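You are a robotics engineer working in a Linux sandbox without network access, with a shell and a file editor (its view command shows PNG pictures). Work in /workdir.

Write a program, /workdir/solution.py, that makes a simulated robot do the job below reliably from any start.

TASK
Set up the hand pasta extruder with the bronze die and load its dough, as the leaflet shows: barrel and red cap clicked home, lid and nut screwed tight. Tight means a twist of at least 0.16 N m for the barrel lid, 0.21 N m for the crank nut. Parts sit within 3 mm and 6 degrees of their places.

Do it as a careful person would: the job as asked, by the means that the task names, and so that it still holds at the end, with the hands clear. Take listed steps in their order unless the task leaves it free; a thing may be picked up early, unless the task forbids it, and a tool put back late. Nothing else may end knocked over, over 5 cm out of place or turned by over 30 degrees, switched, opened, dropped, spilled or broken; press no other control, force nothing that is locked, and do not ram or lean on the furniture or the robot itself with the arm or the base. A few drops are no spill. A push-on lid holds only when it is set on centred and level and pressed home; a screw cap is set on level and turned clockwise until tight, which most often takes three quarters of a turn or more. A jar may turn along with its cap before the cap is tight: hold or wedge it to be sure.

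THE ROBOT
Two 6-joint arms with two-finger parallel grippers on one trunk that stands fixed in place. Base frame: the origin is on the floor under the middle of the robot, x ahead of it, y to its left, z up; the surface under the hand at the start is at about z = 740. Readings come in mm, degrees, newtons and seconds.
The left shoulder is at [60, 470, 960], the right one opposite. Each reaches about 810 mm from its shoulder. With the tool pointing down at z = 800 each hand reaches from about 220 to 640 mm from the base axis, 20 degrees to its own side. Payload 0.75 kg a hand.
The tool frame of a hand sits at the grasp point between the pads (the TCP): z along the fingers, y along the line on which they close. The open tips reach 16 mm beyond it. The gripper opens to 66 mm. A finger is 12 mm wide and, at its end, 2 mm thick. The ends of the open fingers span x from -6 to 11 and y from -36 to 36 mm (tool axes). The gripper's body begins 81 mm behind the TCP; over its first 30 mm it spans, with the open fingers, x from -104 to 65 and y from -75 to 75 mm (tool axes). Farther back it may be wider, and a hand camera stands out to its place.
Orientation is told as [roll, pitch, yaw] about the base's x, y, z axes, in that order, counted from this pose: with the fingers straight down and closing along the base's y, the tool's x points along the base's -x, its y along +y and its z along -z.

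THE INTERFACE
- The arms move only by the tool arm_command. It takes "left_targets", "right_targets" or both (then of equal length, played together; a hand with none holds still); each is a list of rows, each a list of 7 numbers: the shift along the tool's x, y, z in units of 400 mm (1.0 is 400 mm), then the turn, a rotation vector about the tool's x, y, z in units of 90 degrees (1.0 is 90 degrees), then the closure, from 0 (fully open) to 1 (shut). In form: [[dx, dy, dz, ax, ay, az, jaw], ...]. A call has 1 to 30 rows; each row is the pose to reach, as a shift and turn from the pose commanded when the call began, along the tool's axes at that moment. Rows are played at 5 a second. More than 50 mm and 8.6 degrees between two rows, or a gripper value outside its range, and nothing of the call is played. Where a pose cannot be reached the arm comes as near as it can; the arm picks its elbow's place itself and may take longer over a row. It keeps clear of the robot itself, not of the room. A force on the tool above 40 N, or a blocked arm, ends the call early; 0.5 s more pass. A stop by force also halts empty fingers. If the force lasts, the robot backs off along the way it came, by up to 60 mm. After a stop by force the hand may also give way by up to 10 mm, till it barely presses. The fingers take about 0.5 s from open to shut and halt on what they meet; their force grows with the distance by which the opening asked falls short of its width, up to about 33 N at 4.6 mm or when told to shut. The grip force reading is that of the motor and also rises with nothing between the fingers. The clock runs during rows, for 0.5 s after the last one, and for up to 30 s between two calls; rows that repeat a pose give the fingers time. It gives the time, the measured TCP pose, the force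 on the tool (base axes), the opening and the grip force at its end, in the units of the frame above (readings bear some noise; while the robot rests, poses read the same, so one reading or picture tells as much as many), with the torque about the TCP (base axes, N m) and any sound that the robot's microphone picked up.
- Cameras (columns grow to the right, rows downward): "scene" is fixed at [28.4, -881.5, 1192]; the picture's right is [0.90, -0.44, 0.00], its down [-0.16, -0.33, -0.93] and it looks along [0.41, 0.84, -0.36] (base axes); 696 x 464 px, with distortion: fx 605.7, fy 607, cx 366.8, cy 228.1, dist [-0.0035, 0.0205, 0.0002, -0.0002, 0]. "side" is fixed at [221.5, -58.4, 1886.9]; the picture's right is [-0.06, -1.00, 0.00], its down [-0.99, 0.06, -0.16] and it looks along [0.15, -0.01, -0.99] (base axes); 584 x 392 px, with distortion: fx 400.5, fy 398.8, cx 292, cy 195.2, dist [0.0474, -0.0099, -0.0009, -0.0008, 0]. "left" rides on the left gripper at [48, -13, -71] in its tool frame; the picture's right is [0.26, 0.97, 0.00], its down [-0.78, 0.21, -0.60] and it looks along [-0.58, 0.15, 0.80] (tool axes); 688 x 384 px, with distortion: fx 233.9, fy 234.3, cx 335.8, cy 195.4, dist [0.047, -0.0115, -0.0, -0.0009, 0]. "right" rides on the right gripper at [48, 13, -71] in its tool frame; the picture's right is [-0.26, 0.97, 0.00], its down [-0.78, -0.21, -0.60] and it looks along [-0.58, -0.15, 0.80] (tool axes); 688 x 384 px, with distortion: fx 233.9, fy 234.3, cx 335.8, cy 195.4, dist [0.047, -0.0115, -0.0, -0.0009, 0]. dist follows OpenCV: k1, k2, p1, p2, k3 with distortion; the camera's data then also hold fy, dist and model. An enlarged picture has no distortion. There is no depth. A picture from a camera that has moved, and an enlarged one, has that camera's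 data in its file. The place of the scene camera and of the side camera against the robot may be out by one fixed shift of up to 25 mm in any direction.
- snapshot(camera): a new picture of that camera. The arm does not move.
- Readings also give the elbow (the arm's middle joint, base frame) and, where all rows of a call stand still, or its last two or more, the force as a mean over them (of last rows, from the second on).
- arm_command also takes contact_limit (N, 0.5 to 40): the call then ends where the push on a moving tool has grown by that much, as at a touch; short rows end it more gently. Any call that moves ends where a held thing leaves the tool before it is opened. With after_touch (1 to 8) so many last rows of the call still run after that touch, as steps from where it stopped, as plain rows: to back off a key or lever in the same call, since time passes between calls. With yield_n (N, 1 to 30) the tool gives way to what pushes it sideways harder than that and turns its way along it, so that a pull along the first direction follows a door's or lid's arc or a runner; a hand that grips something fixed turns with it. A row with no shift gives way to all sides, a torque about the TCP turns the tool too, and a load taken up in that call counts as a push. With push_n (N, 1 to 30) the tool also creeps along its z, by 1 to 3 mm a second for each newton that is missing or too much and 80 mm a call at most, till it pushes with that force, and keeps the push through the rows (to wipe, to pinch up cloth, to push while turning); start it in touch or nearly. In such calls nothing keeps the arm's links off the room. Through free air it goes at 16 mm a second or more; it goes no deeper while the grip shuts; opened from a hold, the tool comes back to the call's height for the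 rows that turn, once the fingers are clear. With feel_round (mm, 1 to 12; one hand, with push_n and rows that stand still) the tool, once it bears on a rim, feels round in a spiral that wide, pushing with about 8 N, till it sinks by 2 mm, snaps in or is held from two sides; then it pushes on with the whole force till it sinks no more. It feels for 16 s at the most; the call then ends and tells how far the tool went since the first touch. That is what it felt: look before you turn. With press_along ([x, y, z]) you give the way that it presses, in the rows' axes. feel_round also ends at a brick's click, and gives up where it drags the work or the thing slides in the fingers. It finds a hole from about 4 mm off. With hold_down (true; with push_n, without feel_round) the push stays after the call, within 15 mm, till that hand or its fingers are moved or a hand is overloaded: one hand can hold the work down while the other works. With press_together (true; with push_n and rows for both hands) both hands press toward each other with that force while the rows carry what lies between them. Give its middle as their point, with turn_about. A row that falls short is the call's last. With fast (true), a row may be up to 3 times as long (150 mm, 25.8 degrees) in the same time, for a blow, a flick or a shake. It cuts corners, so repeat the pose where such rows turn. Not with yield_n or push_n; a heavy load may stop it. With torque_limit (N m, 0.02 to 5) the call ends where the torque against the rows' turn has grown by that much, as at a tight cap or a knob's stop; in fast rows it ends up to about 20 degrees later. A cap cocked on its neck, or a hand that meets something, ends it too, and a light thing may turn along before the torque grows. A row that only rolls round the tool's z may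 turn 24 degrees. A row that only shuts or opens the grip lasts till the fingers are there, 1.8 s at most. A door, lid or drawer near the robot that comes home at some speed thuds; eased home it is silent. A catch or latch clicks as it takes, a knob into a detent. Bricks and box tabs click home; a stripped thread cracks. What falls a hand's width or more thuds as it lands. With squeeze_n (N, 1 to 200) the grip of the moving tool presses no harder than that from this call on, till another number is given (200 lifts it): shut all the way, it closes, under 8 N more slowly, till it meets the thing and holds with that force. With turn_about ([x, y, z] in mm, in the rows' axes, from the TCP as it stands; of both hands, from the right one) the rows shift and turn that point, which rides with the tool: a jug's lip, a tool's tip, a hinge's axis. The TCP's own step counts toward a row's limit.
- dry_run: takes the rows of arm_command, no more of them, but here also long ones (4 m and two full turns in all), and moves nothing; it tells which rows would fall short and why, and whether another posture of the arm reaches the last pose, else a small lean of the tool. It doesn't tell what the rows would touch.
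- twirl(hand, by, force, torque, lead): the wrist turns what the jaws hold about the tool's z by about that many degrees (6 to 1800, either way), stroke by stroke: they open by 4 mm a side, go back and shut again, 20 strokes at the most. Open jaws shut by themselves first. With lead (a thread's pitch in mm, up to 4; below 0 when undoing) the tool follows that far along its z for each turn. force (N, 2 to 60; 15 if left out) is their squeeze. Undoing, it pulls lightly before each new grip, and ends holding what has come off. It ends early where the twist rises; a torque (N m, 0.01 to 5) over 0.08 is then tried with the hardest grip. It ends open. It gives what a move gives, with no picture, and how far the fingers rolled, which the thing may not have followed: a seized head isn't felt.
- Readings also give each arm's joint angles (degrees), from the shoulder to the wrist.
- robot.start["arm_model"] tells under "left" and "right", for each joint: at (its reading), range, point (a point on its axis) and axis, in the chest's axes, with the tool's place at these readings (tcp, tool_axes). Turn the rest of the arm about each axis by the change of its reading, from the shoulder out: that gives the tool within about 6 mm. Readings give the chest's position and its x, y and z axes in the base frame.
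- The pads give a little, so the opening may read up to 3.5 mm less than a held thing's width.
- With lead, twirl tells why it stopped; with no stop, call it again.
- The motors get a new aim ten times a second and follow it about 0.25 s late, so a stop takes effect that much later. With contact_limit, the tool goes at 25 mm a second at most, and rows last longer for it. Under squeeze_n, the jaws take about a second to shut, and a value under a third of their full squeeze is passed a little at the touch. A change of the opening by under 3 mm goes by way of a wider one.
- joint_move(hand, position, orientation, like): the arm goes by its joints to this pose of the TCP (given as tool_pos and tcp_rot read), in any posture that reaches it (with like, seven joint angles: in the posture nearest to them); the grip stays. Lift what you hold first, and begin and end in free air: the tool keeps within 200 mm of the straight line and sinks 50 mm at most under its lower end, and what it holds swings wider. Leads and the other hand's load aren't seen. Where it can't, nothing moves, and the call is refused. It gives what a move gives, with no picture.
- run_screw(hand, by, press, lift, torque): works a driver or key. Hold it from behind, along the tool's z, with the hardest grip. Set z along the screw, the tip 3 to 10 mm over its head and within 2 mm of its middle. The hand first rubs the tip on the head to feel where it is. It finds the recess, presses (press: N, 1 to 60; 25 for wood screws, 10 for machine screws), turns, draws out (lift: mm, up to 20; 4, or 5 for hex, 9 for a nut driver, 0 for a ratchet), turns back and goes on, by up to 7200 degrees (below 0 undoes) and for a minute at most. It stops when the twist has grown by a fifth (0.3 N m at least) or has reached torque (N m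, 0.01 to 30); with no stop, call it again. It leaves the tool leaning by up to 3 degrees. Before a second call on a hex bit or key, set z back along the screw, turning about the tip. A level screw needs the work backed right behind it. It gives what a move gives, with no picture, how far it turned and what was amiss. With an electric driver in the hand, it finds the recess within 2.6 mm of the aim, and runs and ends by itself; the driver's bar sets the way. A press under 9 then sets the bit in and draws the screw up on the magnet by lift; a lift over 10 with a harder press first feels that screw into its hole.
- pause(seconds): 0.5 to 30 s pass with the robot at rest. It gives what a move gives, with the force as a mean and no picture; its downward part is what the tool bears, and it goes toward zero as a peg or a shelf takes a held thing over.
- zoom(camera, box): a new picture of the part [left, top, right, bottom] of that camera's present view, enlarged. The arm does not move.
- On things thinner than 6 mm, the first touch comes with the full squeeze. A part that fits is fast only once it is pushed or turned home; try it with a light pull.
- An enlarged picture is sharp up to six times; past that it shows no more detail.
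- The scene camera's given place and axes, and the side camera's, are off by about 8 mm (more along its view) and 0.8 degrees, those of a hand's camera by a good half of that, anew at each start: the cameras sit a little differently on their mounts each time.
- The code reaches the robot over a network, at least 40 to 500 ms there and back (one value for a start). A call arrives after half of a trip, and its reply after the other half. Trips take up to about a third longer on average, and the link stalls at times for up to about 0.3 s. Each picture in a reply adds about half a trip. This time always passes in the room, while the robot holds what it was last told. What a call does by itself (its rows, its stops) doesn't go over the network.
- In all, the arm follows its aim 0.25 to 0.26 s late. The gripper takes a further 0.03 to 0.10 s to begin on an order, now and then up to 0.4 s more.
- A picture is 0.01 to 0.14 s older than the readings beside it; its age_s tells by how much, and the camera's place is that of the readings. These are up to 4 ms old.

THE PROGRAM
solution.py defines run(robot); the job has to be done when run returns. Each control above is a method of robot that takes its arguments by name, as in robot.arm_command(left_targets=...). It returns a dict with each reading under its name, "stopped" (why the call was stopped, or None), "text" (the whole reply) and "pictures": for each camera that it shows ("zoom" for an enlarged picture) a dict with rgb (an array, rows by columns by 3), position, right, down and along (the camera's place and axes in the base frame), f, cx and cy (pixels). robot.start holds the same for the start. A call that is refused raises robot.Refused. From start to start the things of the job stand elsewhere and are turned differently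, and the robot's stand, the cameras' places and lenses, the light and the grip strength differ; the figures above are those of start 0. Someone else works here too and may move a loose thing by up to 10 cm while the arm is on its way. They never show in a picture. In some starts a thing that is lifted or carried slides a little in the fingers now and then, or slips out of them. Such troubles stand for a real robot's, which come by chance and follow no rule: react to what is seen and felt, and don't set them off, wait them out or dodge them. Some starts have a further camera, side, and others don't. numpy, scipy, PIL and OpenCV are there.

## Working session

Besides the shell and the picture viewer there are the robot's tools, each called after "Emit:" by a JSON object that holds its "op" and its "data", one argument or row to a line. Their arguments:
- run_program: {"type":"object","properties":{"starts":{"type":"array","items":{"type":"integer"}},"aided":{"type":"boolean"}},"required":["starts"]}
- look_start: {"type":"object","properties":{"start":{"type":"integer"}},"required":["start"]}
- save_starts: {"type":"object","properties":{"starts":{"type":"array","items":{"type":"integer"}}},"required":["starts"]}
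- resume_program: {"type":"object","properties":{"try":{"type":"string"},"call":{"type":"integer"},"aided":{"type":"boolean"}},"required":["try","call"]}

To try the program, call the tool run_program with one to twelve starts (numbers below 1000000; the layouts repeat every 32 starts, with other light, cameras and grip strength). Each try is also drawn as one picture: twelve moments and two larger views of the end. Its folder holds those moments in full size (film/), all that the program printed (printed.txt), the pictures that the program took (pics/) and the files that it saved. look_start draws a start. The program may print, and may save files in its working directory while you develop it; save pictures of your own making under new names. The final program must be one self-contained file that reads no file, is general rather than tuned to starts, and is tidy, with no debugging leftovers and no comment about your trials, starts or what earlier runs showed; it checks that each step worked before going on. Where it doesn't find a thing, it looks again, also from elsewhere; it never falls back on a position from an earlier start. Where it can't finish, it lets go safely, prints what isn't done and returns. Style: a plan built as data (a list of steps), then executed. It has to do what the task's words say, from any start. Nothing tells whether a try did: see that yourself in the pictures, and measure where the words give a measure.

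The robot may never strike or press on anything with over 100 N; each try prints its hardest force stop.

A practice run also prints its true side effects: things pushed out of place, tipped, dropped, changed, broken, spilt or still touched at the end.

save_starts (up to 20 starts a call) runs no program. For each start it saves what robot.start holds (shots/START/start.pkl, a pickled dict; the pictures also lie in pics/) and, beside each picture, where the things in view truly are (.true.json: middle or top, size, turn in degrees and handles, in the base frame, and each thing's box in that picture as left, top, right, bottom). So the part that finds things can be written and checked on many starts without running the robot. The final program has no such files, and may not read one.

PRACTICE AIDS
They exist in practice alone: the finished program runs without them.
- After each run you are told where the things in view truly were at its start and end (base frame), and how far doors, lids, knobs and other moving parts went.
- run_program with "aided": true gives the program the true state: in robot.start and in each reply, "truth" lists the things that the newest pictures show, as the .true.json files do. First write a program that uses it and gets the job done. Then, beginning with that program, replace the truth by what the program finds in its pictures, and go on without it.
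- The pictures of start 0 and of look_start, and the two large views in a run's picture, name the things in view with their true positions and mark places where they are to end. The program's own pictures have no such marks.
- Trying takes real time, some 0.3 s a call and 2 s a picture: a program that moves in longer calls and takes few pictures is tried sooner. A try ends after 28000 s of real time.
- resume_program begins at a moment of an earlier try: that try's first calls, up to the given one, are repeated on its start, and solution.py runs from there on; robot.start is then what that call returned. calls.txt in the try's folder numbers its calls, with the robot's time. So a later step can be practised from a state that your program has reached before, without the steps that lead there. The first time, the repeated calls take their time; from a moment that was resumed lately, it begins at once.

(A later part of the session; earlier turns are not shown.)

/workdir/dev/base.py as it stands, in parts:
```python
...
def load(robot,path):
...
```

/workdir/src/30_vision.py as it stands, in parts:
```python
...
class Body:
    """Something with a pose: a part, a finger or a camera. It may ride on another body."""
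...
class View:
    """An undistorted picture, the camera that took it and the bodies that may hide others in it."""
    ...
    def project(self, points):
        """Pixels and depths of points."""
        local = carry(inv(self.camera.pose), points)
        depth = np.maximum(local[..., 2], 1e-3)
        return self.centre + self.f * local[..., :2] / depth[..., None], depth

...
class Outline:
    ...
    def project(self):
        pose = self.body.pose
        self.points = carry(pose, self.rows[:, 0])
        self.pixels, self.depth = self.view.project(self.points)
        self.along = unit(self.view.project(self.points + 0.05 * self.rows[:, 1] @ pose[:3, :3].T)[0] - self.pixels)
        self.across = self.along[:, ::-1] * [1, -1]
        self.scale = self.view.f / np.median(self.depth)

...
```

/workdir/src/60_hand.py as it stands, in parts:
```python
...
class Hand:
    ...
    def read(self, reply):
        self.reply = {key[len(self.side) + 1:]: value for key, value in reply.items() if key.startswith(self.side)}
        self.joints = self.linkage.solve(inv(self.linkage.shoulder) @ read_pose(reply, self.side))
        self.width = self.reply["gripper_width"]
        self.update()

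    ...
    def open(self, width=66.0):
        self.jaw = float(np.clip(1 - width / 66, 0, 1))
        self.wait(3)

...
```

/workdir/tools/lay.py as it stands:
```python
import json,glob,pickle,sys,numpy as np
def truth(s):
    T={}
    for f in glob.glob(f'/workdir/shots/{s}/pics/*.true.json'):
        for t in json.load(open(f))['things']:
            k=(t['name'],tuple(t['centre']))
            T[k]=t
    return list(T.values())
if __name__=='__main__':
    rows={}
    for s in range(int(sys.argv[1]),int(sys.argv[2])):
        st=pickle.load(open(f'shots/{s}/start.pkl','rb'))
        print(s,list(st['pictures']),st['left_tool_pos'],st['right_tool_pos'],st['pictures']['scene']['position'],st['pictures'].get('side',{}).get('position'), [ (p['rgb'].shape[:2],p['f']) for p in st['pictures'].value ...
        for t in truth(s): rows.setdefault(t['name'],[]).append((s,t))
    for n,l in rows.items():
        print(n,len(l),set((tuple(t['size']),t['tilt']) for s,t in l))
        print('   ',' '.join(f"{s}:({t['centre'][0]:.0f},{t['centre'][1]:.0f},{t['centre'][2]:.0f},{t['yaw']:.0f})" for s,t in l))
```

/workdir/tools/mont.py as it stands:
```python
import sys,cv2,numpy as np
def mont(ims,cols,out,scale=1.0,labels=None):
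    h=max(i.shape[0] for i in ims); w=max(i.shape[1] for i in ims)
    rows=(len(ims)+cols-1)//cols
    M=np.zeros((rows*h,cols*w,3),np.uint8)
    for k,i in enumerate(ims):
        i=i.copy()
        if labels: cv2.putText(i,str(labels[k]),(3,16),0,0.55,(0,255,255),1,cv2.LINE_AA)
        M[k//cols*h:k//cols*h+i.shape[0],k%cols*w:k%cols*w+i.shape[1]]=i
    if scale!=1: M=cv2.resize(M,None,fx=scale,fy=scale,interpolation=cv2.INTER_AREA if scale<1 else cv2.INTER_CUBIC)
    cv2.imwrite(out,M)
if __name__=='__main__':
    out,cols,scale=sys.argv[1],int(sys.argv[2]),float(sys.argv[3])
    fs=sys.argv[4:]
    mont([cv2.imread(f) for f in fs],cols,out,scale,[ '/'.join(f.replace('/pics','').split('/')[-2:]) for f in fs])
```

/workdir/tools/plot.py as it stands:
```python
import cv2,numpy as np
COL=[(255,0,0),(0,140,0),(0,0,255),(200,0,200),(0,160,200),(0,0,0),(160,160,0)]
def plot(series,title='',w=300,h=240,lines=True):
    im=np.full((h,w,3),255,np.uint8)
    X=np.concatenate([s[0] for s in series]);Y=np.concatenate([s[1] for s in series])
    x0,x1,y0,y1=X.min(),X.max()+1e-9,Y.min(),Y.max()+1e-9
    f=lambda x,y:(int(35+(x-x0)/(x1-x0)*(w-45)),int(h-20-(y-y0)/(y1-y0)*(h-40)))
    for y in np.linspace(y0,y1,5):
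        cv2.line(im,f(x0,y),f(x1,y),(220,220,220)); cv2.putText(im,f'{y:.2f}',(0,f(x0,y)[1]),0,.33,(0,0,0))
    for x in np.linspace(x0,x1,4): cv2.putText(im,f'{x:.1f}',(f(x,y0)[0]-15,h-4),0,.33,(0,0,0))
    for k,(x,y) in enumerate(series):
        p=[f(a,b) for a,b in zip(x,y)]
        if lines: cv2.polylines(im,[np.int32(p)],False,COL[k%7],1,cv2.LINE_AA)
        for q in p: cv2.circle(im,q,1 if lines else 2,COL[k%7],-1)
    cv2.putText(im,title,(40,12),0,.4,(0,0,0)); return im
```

View /workdir/start0/pics/000_scene.png

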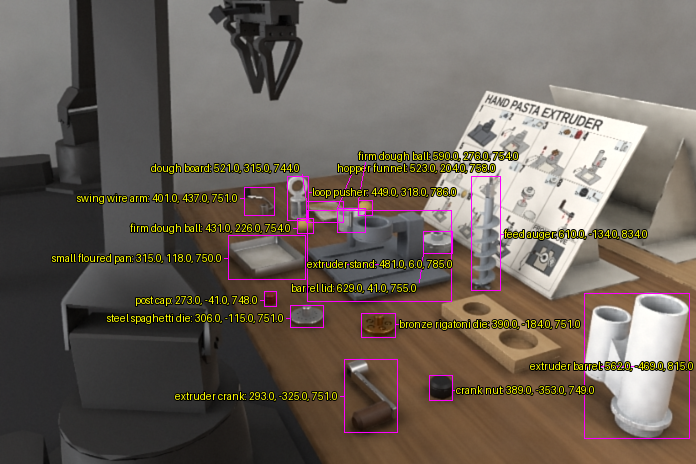

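View /workdir/view/leafrect.png

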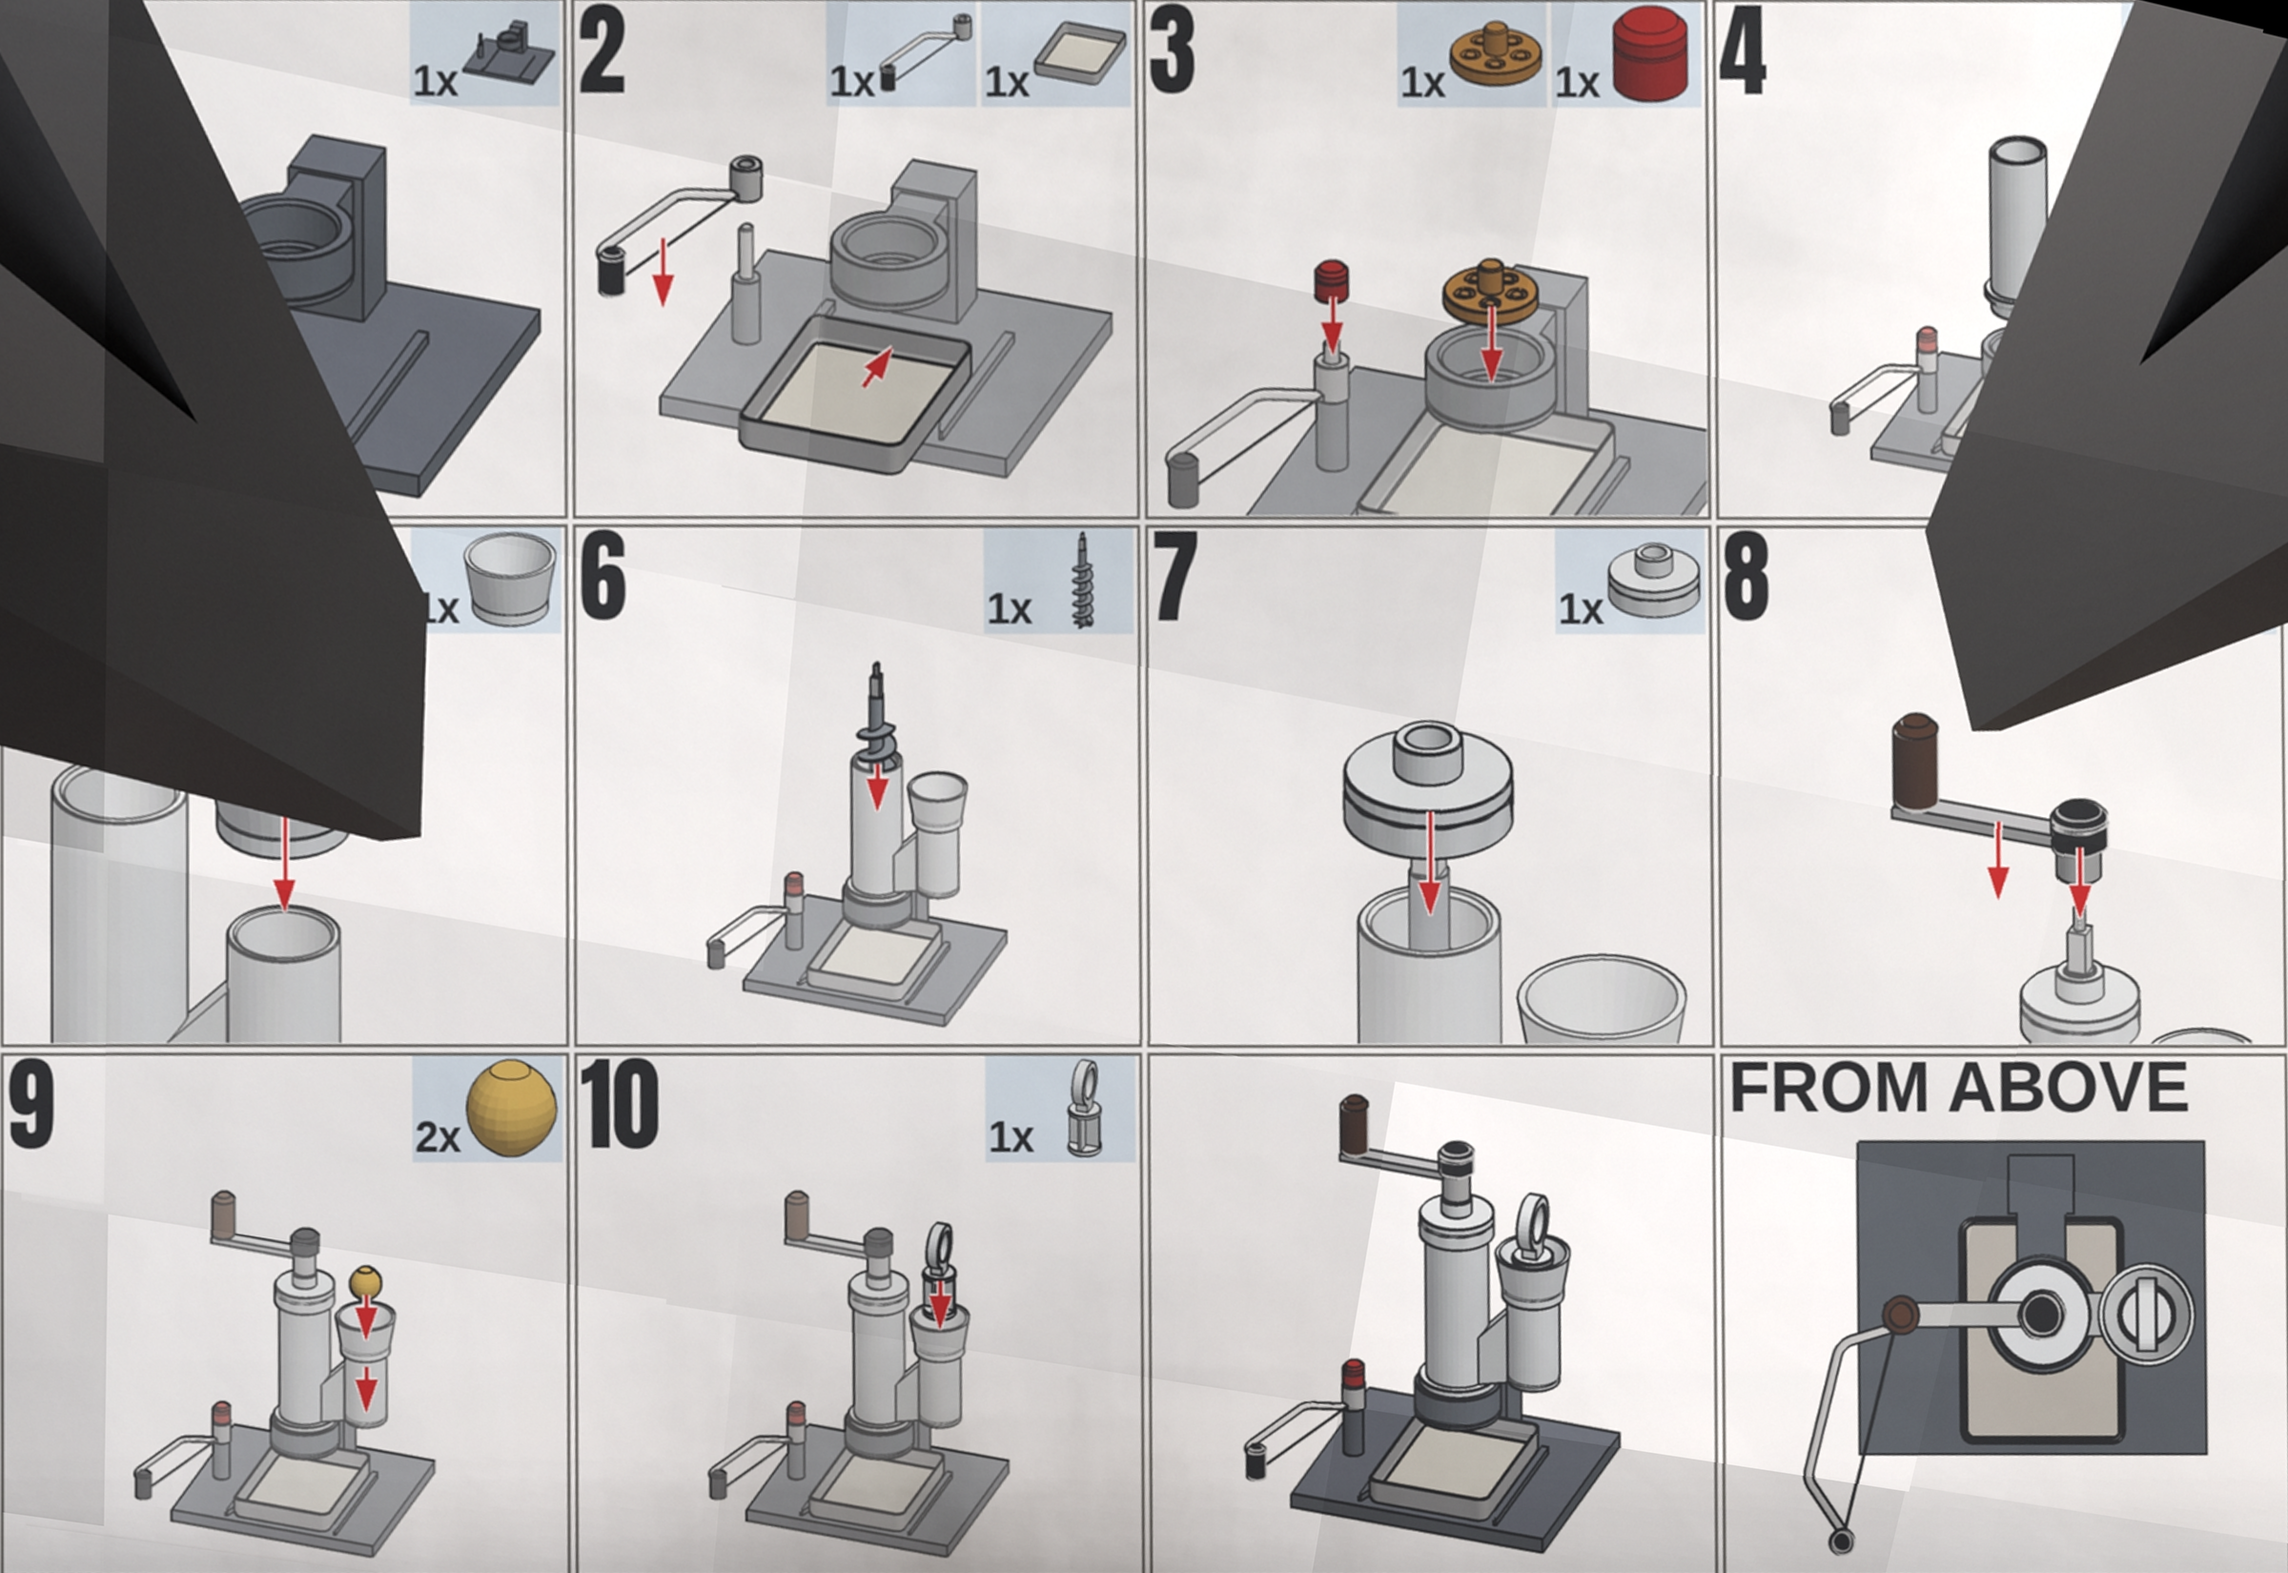

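```bash
cd /workdir && cat > /tmp/a.py <<'E'
exec(open('tools/lib.py').read())
D,L=pickle.load(open('runs/012_start0/pulse.pkl','rb'))
for d in D:
    if d[0]!='pause' : print(d[0][:7].ljust(7),d[2]-d[1],d[3]['joint angles'],d[3]['torque'],d[3]['contact_force'])
E
python3 /tmp/a.py; sed -n 68,76p runs/012_start0/calls.txt | cut -c1-300; ls runs/012_start0
```

```text
pulse   [-0.08  0.97  0.6   0.25  0.06 -0.16] [45.3, 21.1, 0.0, 71.9, 9.0, 74.8, -1.6] [-0.01, -0.01, -0.03] [-1.7, 1.2, -0.8]
pulse   [-0.07  0.99  0.58  0.15  0.17 -0.14] [45.3, 21.1, 0.0, 71.9, 9.0, 74.9, -1.6] [0.04, 0.04, 0.02] [-0.1, 1.3, 0.1]
pulse   [-0.05  1.04  0.53  0.04 -0.03 -0.06] [45.3, 21.1, 0.0, 71.9, 9.1, 74.7, -1.6] [0.02, 0.03, -0.01] [0.0, 0.3, 0.2]
pulse   [-0.05  1.02  0.6  -0.07 -0.07 -0.02] [45.3, 21.1, 0.0, 71.9, 9.2, 74.7, -1.6] [0.02, 0.02, 0.01] [-0.2, -1.1, 0.8]
pulse   [-0.05  0.97  0.64 -0.06  0.23 -0.08] [45.3, 21.1, 0.0, 71.9, 9.3, 75.0, -1.6] [0.07, 0.06, 0.0] [-2.4, 2.7, -1.0]
pulse   [-0.09  1.01  0.56 -0.06  0.07 -0.09] [45.3, 21.1, 0.0, 71.9, 9.3, 74.9, -1.6] [-0.04, -0.05, 0.09] [-0.6, 0.3, -0.2]
pulse   [-0.08  1.07  0.49 -0.06  0.18 -0.1 ] [45.3, 21.1, 0.0, 71.9, 9.3, 74.8, -1.6] [-0.04, -0.02, 0.01] [-1.8, 1.9, -1.1]
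pulse   [-0.07  1.    0.53 -0.05  0.31 -0.11] [45.3, 21.1, 0.0, 71.9, 9.3, 75.0, -1.6] [-0.02, 0.01, 0.04] [-2.4, 2.8, -1.8]
pulse   [-0.06  1.04  0.42 -0.05  0.38 -0.11] [45.2, 21.1, 0.0, 71.8, 9.3, 75.1, -1.6] [-0.03, -0.04, 0.0] [-2.3, 1.0, -1.8]
pulse   [-0.06  1.05  0.45 -0.06  0.14 -0.07] [45.2, 21.1, 0.0, 71.8, 9.3, 74.9, -1.6] [-0.02, -0.04, 0.05] [0.6, 0.0, -0.3]
pulse   [-0.04  1.04  0.46 -0.06  0.34 -0.09] [45.2, 21.1, 0.0, 71.9, 9.3, 75.1, -1.6] [-0.03, -0.05, 0.02] [-1.7, 1.2, -0.7]
pulse   [-0.02  1.07  0.44 -0.05  0.12 -0.13] [45.2, 21.1, 0.0, 71.8, 9.3, 74.8, -1.6] [0.01, 0.05, -0.02] [2.9, -2.0, 0.1]
still   [-0.01  1.06  0.48 -0.05  0.1  -0.11] [45.2, 21.1, 0.0, 71.9, 9.3, 74.8, -1.6] [0.03, 0.06, 0.01] [2.5, -1.1, 0.8]
still   [-0.01  1.06  0.5  -0.05  0.08 -0.11] [45.2, 21.1, 0.0, 71.9, 9.3, 74.8, -1.6] [0.05, 0.03, -0.02] [2.0, -1.1, 0.9]
still   [-0.01  1.06  0.5  -0.05  0.08 -0.11] [45.2, 21.1, 0.0, 71.9, 9.3, 74.8, -1.6] [0.04, 0.05, 0.03] [0.6, -0.9, 1.0]
still   [-0.01  1.06  0.5  -0.05  0.08 -0.11] [45.2, 21.1, 0.0, 71.9, 9.3, 74.8, -1.6] [0.0, 0.06, -0.02] [0.6, -0.8, 1.0]
still   [-0.01  1.03  0.56 -0.05  0.04 -0.11] [45.2, 21.1, 0.0, 71.9, 9.3, 74.8, -1.6] [0.05, 0.03, 0.0] [1.5, -0.7, 0.1]
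still   [-0.01  1.03  0.56 -0.05  0.04 -0.11] [45.2, 21.1, 0.0, 71.9, 9.3, 74.8, -1.6] [0.0, 0.05, -0.02] [1.8, -1.7, 1.0]
still   [-0.01  1.03  0.56 -0.05  0.04 -0.11] [45.2, 21.1, 0.0, 71.9, 9.3, 74.8, -1.6] [0.01, 0.02, 0.0] [0.2, -0.6, 0.5]
still   [-0.01  1.03  0.56 -0.05  0.04 -0.11] [45.2, 21.1, 0.0, 71.9, 9.3, 74.8, -1.6] [-0.01, 0.03, 0.03] [2.0, -0.6, 0.3]
pulse+h [-0.01  1.02  0.59 -0.06 -0.08 -0.09] [45.2, 21.1, 0.0, 72.0, 9.3, 74.7, -1.6] [-0.01, -0.05, 0.01] [0.3, 0.0, -0.5]
pulse+h [-0.02  0.95  0.76 -0.07  0.14 -0.03] [45.2, 21.1, 0.0, 72.1, 9.3, 74.8, -1.6] [-0.03, -0.03, 0.0] [-2.1, 2.1, -2.2]
pulse+h [ 0.01  1.03  0.52 -0.07  0.4  -0.04] [45.2, 21.1, 0.0, 71.9, 9.3, 75.1, -1.6] [-0.04, 0.01, 0.01] [-3.0, 4.0, -1.7]
pulse+h [-0.01  1.02  0.33 -0.06  0.6  -0.09] [45.2, 21.1, 0.0, 71.7, 9.3, 75.3, -1.6] [-0.02, -0.04, 0.04] [-2.4, 2.2, -2.1]
pulse+h [ 0.02  1.02  0.35 -0.07  0.19  0.  ] [45.2, 21.1, 0.0, 71.7, 9.3, 75.0, -1.7] [0.02, 0.06, 0.0] [0.5, -1.0, 0.6]
pulse+h [-0.    1.08  0.42 -0.16  0.04 -0.07] [45.2, 21.1, 0.0, 71.9, 9.3, 74.7, -1.7] [-0.02, -0.01, 0.03] [1.9, -2.0, 0.5]
pulse+h [-0.    1.03  0.5  -0.06  0.01 -0.09] [45.2, 21.1, 0.0, 71.9, 9.2, 74.7, -1.7] [-0.04, -0.03, 0.06] [-1.6, 0.1, -0.9]
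pulse+h [-0.    1.03  0.5  -0.06  0.01 -0.09] [45.2, 21.1, 0.0, 71.9, 9.2, 74.7, -1.7] [-0.04, -0.04, 0.06] [-0.2, 0.0, -0.4]
pulse+h [ 0.01  1.08  0.45 -0.06  0.02 -0.08] [45.2, 21.1, 0.0, 71.9, 9.2, 74.6, -1.7] [-0.05, -0.02, 0.05] [0.9, -1.5, -0.1]
pulse+h [-0.    1.07  0.67 -0.06  0.01 -0.09] [45.2, 21.1, 0.0, 72.1, 9.2, 74.7, -1.7] [-0.05, -0.02, 0.02] [-1.1, 1.2, -0.6]
pulse+h [-0.    1.04  0.67 -0.08  0.14 -0.01] [45.2, 21.1, 0.0, 72.1, 9.2, 74.9, -1.7] [-0.02, -0.03, -0.02] [-2.5, 2.6, -2.3]
pulse+h [ 0.04  1.03  0.64 -0.08  0.38 -0.01] [45.2, 21.1, 0.0, 72.0, 9.2, 75.1, -1.7] [-0.06, -0.06, 0.0] [-3.5, 3.2, -2.2]
j4      [ 0.04  0.99  0.68 -0.08  0.24  0.01] [45.2, 21.1, 0.0, 72.0, 9.2, 75.1, -1.7] [-0.03, -0.03, 0.01] [-1.5, 2.5, -2.7]
j4      [ 0.04  1.02  0.6  -0.08  0.24 -0.  ] [45.2, 21.1, 0.0, 72.0, 9.2, 75.1, -1.7] [-0.05, -0.04, 0.01] [-2.0, 2.9, -1.6]
j4      [ 0.04  1.05  0.54 -0.08  0.22 -0.01] [45.2, 21.1, 0.0, 71.9, 9.2, 75.1, -1.7] [0.03, 0.01, -0.03] [0.2, -0.1, 0.8]
j4      [ 0.04  1.05  0.54 -0.08  0.17 -0.01] [45.2, 21.1, 0.0, 71.9, 9.2, 75.1, -1.7] [0.06, 0.05, -0.02] [0.9, -1.4, 0.7]
j4      [ 0.    1.07  0.47 -0.07  0.15 -0.05] [45.2, 21.1, 0.0, 71.9, 9.2, 75.1, -1.7] [0.02, 0.07, 0.02] [0.1, -1.2, 0.7]
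j4      [ 0.01  1.07  0.54 -0.08 -0.16  0.  ] [45.2, 21.1, 0.0, 72.0, 9.2, 74.8, -1.7] [0.02, 0.04, 0.02] [2.5, -2.8, 1.6]
j4      [ 0.01  1.04  0.61 -0.08 -0.24  0.01] [45.2, 21.1, 0.0, 72.0, 9.2, 74.8, -1.7] [0.07, 0.02, -0.02] [2.4, -2.6, 0.7]
j4      [ 0.02  1.03  0.65 -0.08 -0.32  0.02] [45.2, 21.1, 0.0, 72.0, 9.2, 74.8, -1.7] [0.02, 0.02, 0.0] [3.0, -2.4, 1.7]
j4      [ 0.01  1.01  0.67 -0.08 -0.38  0.01] [45.2, 21.1, 0.0, 72.1, 9.2, 74.8, -1.7] [0.03, 0.02, -0.01] [2.5, -3.3, 1.5]
j4      [ 0.02  1.    0.71 -0.08 -0.45  0.03] [45.2, 21.1, 0.0, 72.1, 9.2, 74.8, -1.7] [0.01, 0.04, 0.04] [2.6, -2.8, 1.0]
j4      [-0.02  0.99  0.71 -0.06  0.19 -0.12] [45.2, 21.1, 0.0, 72.1, 9.3, 75.4, -1.7] [-0.03, -0.07, -0.03] [-1.3, 1.6, -1.1]
j4      [-0.02  0.93  0.79 -0.06  0.02 -0.11] [45.2, 21.1, 0.0, 72.1, 9.3, 75.4, -1.7] [-0.02, 0.01, 0.02] [-1.5, 1.8, -0.5]
j4      [-0.02  0.94  0.75 -0.06 -0.   -0.11] [45.2, 21.1, 0.0, 72.1, 9.3, 75.4, -1.7] [-0.01, 0.0, 0.02] [-1.7, 0.4, -1.1]
j4      [-0.02  0.96  0.72 -0.06 -0.14 -0.09] [45.2, 21.1, 0.0, 72.0, 9.3, 75.3, -1.7] [0.02, 0.04, 0.03] [1.4, -1.4, 2.3]
j4      [-0.01  0.98  0.7  -0.06 -0.18 -0.09] [45.2, 21.1, 0.0, 72.1, 9.3, 75.3, -1.7] [0.03, 0.04, 0.01] [2.1, -1.9, 1.6]
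j4      [-0.01  0.98  0.7  -0.06 -0.23 -0.09] [45.2, 21.1, 0.0, 72.1, 9.3, 75.3, -1.7] [0.06, 0.06, 0.01] [1.4, -1.9, 1.3]
68 131.5 s arm_command
69 131.6 s zoom
70 132.9 s pause
71 132.9 s zoom
72 134.2 s arm_command
73 134.3 s zoom
74 135.6 s pause
75 135.6 s zoom
76 136.9 s arm_command
calls.txt
film
film.png
log.txt
pics
printed.txt
pulse.pkl
solution.py
```

```bash
cd /workdir && cat > /tmp/a.py <<'E'
exec(open('tools/lib.py').read())
ims=[]
for r in('010_start0','010_start8'):
    S,T,sp,V=pickle.load(open(f'runs/{r}/survey.pkl','rb'))
    for v in V+[S[0]]:
        w=View(v,Body(None,v['pose'])); im=np.ascontiguousarray((255*(v['rgb'][:,:,::-1]/255)**.6).astype(np.uint8))
        for x,z,c in((160,833,(0,255,0)),(200,833,(0,255,255)),(200,740,(255,0,255)),(100,740,(255,0,0))):
            p,d=w.project(np.array([[x,y,z] for y in range(-700,700,20)]))
            for q in p[d>10]: cv2.circle(im,tuple(int(a) for a in q),1,c,-1)
        ims.append(im); print(v['pose'][:3,3])
cv2.imwrite('view/a.png',np.hstack([np.vstack([i[:382,:688] for i in ims[:3]]),np.vstack([i[:382,:688] for i in ims[3:]])]))
E
python3 /tmp/a.py; python3 tools/lay.py 0 20 | tail -n +21 | cut -c1-520
```

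```text
[ 451.45  256.87 1045.59]
[ 327.17   57.29 1104.26]
[ 281.01  115.82 1139.33]
[ 460.61  260.52 1049.33]
[ 331.27   63.88 1114.08]
[ 275.57  134.44 1165.16]
small floured pan 20 {((100.0, 130.0, 20.0), 0)}
    0:(315,118,750,-175) 1:(368,241,750,-83) 2:(348,285,750,-85) 3:(365,166,750,71) 4:(393,225,750,-123) 5:(305,146,750,3) 6:(380,230,750,-79) 7:(375,212,750,-75) 8:(422,169,750,133) 9:(359,157,750,113) 10:(421,152,750,-89) 11:(436,243,750,-100) 12:(366,176,750,-178) 13:(338,242,750,-102) 14:(361,309,750,-82) 15:(367,431,750,-77) 16:(480,299,750,-71) 17:(315,222,750,-8) 18:(364,184,750,-176) 19:(387,342,750,-93)
swing wire arm 20 {((152.0, 43.0, 25.0), 0)}
    0:(401,437,751,90) 1:(384,404,751,96) 2:(348,537,751,21) 3:(390,351,751,89) 4:(416,354,751,180) 5:(363,387,751,-175) 6:(371,399,751,-124) 7:(352,379,751,-160) 8:(577,384,751,-9) 9:(357,334,751,5) 10:(356,372,751,-69) 11:(524,561,751,167) 12:(416,430,751,110) 13:(341,425,751,63) 14:(355,436,751,165) 15:(443,544,751,5) 16:(505,539,751,19) 17:(309,441,751,-121) 18:(391,396,751,-69) 19:(325,514,751,31)
bronze rigatoni die 20 {((49.0, 49.0, 22.0), 0)}
    0:(390,-184,751,-165) 1:(290,-290,751,-156) 2:(310,-129,751,92) 3:(287,-51,751,-91) 4:(372,-216,751,11) 5:(328,-186,751,86) 6:(337,37,751,-150) 7:(343,-347,751,-166) 8:(384,-336,751,169) 9:(294,-259,751,-21) 10:(376,6,751,119) 11:(416,26,751,-53) 12:(645,-265,751,-74) 13:(390,-147,751,78) 14:(302,76,751,180) 15:(346,89,751,174) 16:(377,-166,751,58) 17:(296,-188,751,-14) 18:(371,-91,751,-161) 19:(307,83,751,86)
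hopper funnel 20 {((59.0, 59.0, 36.0), 0)}
    0:(523,204,758,-82) 1:(316,81,758,20) 2:(574,291,758,-11) 3:(310,296,758,-169) 4:(343,-16,758,25) 5:(529,190,758,-77) 6:(729,267,758,65) 7:(508,465,758,-154) 8:(717,237,758,-113) 9:(301,-64,758,133) 10:(460,280,758,21) 11:(411,396,758,8) 12:(501,140,758,-79) 13:(323,102,758,154) 14:(513,217,758,103) 15:(575,280,758,65) 16:(422,68,758,-125) 17:(551,426,758,91) 18:(596,124,758,159) 19:(670,333,758,76)
feed auger 20 {((38.0, 37.0, 189.0), 0)}
    0:(610,-134,834,101) 1:(565,-166,834,164) 2:(517,-45,834,-23) 3:(468,-426,834,52) 4:(347,-334,834,-139) 5:(420,-417,834,-65) 6:(623,-17,834,116) 7:(605,-206,834,51) 8:(688,108,834,48) 9:(595,-207,834,84) 10:(624,-459,834,-168) 11:(725,-145,834,-61) 12:(469,-217,834,-131) 13:(632,-246,834,-10) 14:(585,-106,834,126) 15:(622,-56,834,-5) 16:(703,-107,834,-105) 17:(310,-322,834,-25) 18:(468,-492,834,123) 19:(292,-227,834,131)
extruder crank 20 {((108.0, 22.0, 66.0), 90)}
    0:(293,-325,751,-83) 1:(378,-301,751,-88) 2:(401,-144,751,-93) 3:(302,-370,751,-71) 4:(457,-327,751,-73) 5:(428,-253,751,-72) 6:(312,-288,751,-76) 7:(444,-335,751,-101) 8:(486,-377,751,-77) 9:(424,-365,751,-111) 10:(428,-340,751,-98) 11:(502,-269,751,-70) 12:(393,-346,751,-115) 13:(405,-278,751,-81) 14:(333,-271,751,-104) 15:(419,-152,751,-73) 16:(532,-275,751,-86) 17:(413,-346,751,-81) 18:(430,-294,751,-107) 19:(374,-310,751,-99)
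firm dough ball 40 {((31.0, 31.0, 29.0), 54), ((31.0, 31.0, 29.0), 0), ((31.0, 31.0, 29.0), 53)}
    0:(590,276,754,-146) 0:(431,226,754,-3) 1:(535,171,754,-15) 1:(635,-12,754,21) 2:(446,383,754,76) 2:(674,394,754,-126) 3:(596,185,754,-15) 3:(294,29,754,-45) 4:(699,234,754,-99) 4:(493,470,754,7) 5:(450,191,754,155) 5:(316,299,754,-140) 6:(615,109,754,140) 6:(653,225,754,-90) 7:(522,313,762,63) 7:(665,111,754,142) 8:(554,146,754,122) 8:(409,-21,754,-86) 9:(584,116,754,13) 9:(529,378,754,93) 10:(361,259,754,-90) 10:(685,172,754,101) 11:(553,435,755,45) 11:(386,144,754,159) 12:(601,182,762,24) 12:(605,44,754,-78)
loop pusher 20 {((33.0, 40.0, 92.0), 0)}
    0:(449,318,786,86) 1:(495,443,786,113) 2:(279,422,786,153) 3:(511,357,786,74) 4:(595,202,786,-82) 5:(621,347,786,180) 6:(579,449,786,-26) 7:(633,216,786,-66) 8:(519,303,786,149) 9:(432,477,786,70) 10:(692,278,786,133) 11:(660,286,786,-164) 12:(468,289,786,-152) 13:(434,383,786,-106) 14:(522,478,786,5) 15:(651,415,786,-126) 16:(756,378,786,46) 17:(562,205,786,159) 18:(664,226,786,-129) 19:(670,243,786,-23)
post cap 20 {((17.0, 17.0, 16.0), 0)}
    0:(273,-41,748,-165) 1:(617,-128,748,83) 2:(501,260,748,165) 3:(340,-52,748,164) 4:(402,99,748,117) 5:(462,-157,748,-81) 6:(271,191,748,83) 7:(370,104,748,-25) 8:(357,-33,748,-142) 9:(391,-243,748,-82) 10:(368,-86,748,-11) 11:(682,210,748,82) 12:(315,68,748,96) 13:(304,30,748,-26) 14:(284,215,748,-15) 15:(521,-40,748,81) 16:(420,-5,748,162) 17:(504,168,748,-85) 18:(403,-5,748,57) 19:(346,159,748,-140)
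extruder barrel 20 {((116.0, 62.0, 150.0), 55), ((116.0, 62.0, 150.0), 0), ((116.0, 62.0, 150.0), 93)}
    0:(562,-469,815,85) 1:(522,-520,766,-129) 2:(482,-298,815,90) 3:(707,-350,815,-27) 4:(654,-181,815,82) 5:(673,-287,815,-50) 6:(443,-482,766,144) 7:(691,-373,815,168) 8:(689,-330,815,166) 9:(631,-453,815,135) 10:(538,-425,821,-90) 11:(583,-420,815,-176) 12:(589,-506,815,-93) 13:(653,-83,796,114) 14:(645,-335,815,-43) 15:(554,-255,821,-92) 16:(731,-342,815,49) 17:(653,-401,815,14) 18:(701,-495,766,-120) 19:(546,-411,815,14)
barrel lid 20 {((59.0, 59.0, 30.0), 0)}
    0:(629,41,755,176) 1:(605,-318,755,31) 2:(320,163,755,158) 3:(626,-209,755,-83) 4:(454,-189,755,-74) 5:(311,-318,755,-148) 6:(420,-218,755,-4) 7:(432,-217,755,-73) 8:(520,-219,755,-143) 9:(367,-524,755,-119) 10:(320,-353,755,161) 11:(517,-148,755,178) 12:(343,-466,755,-92) 13:(625,-11,755,-177) 14:(387,-118,755,-9) 15:(318,-116,755,101) 16:(484,-172,755,-86) 17:(299,-33,755,-59) 18:(713,-266,755,-127) 19:(390,-162,755,39)
crank nut 20 {((28.0, 28.0, 18.0), 0)}
    0:(389,-353,749,-50) 1:(357,-201,749,29) 2:(292,-214,749,46) 3:(404,-299,749,-158) 4:(613,-420,749,-91) 5:(339,-20,749,-146) 6:(411,-343,749,13) 7:(347,-230,749,-116) 8:(398,-82,749,-154) 9:(291,-360,749,24) 10:(401,-483,749,2) 11:(366,-347,749,141) 12:(309,-80,749,98) 13:(256,-329,749,77) 14:(330,-394,749,172) 15:(653,-238,749,-76) 16:(614,-363,749,90) 17:(517,-147,749,-12) 18:(350,-7,749,7) 19:(639,-323,749,97)
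steel spaghetti die 20 {((49.0, 49.0, 22.0), 0)}
    0:(306,-115,751,-90) 1:(306,-115,751,-90) 2:(306,-15,751,-90) 3:(306,-165,751,-90) 4:(356,-115,751,-90) 5:(306,-115,751,-90) 6:(306,-115,751,-90) 7:(356,-115,751,-90) 8:(406,-165,751,-90) 9:(306,-165,751,-90) 10:(356,-165,751,-90) 11:(406,-65,751,-90) 12:(306,-165,751,-90) 13:(306,-65,751,-90) 14:(306,-65,751,-90) 15:(356,-15,751,-90) 16:(406,-65,751,-90) 17:(306,-115,751,-90) 18:(356,-165,751,-90) 19:(306,-65,751,-90)
extruder stand 19 {((212.0, 180.0, 91.0), 0)}
    0:(481,6,785,-90) 1:(481,6,785,-90) 2:(481,106,785,-90) 3:(481,-44,785,-90) 4:(531,6,785,-90) 5:(481,6,785,-90) 6:(481,6,785,-90) 7:(531,6,785,-90) 8:(581,-44,785,-90) 9:(481,-44,785,-90) 10:(531,-44,785,-90) 11:(581,56,785,-90) 12:(481,-44,785,-90) 13:(481,56,785,-90) 14:(481,56,785,-90) 16:(581,56,785,-90) 17:(481,6,785,-90) 18:(531,-44,785,-90) 19:(481,56,785,-90)
dough board 17 {((110.0, 70.0, 8.0), 0)}
    0:(521,315,744,-90) 2:(521,415,744,-90) 3:(521,265,744,-90) 4:(571,315,744,-90) 5:(521,315,744,-90) 6:(521,315,744,-90) 7:(539,285,744,-110) 8:(621,265,744,-90) 9:(521,265,744,-90) 10:(571,265,744,-90) 11:(606,408,744,-83) 12:(616,230,744,-125) 13:(521,365,744,-90) 15:(571,415,744,-90) 17:(455,280,744,-100) 18:(571,265,744,-90) 19:(521,365,744,-90)
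drying block 3 {((170.0, 76.0, 20.0), 0)}
    1:(495,-323,750,-94) 14:(531,-225,750,-90) 15:(556,-184,750,-92)
```

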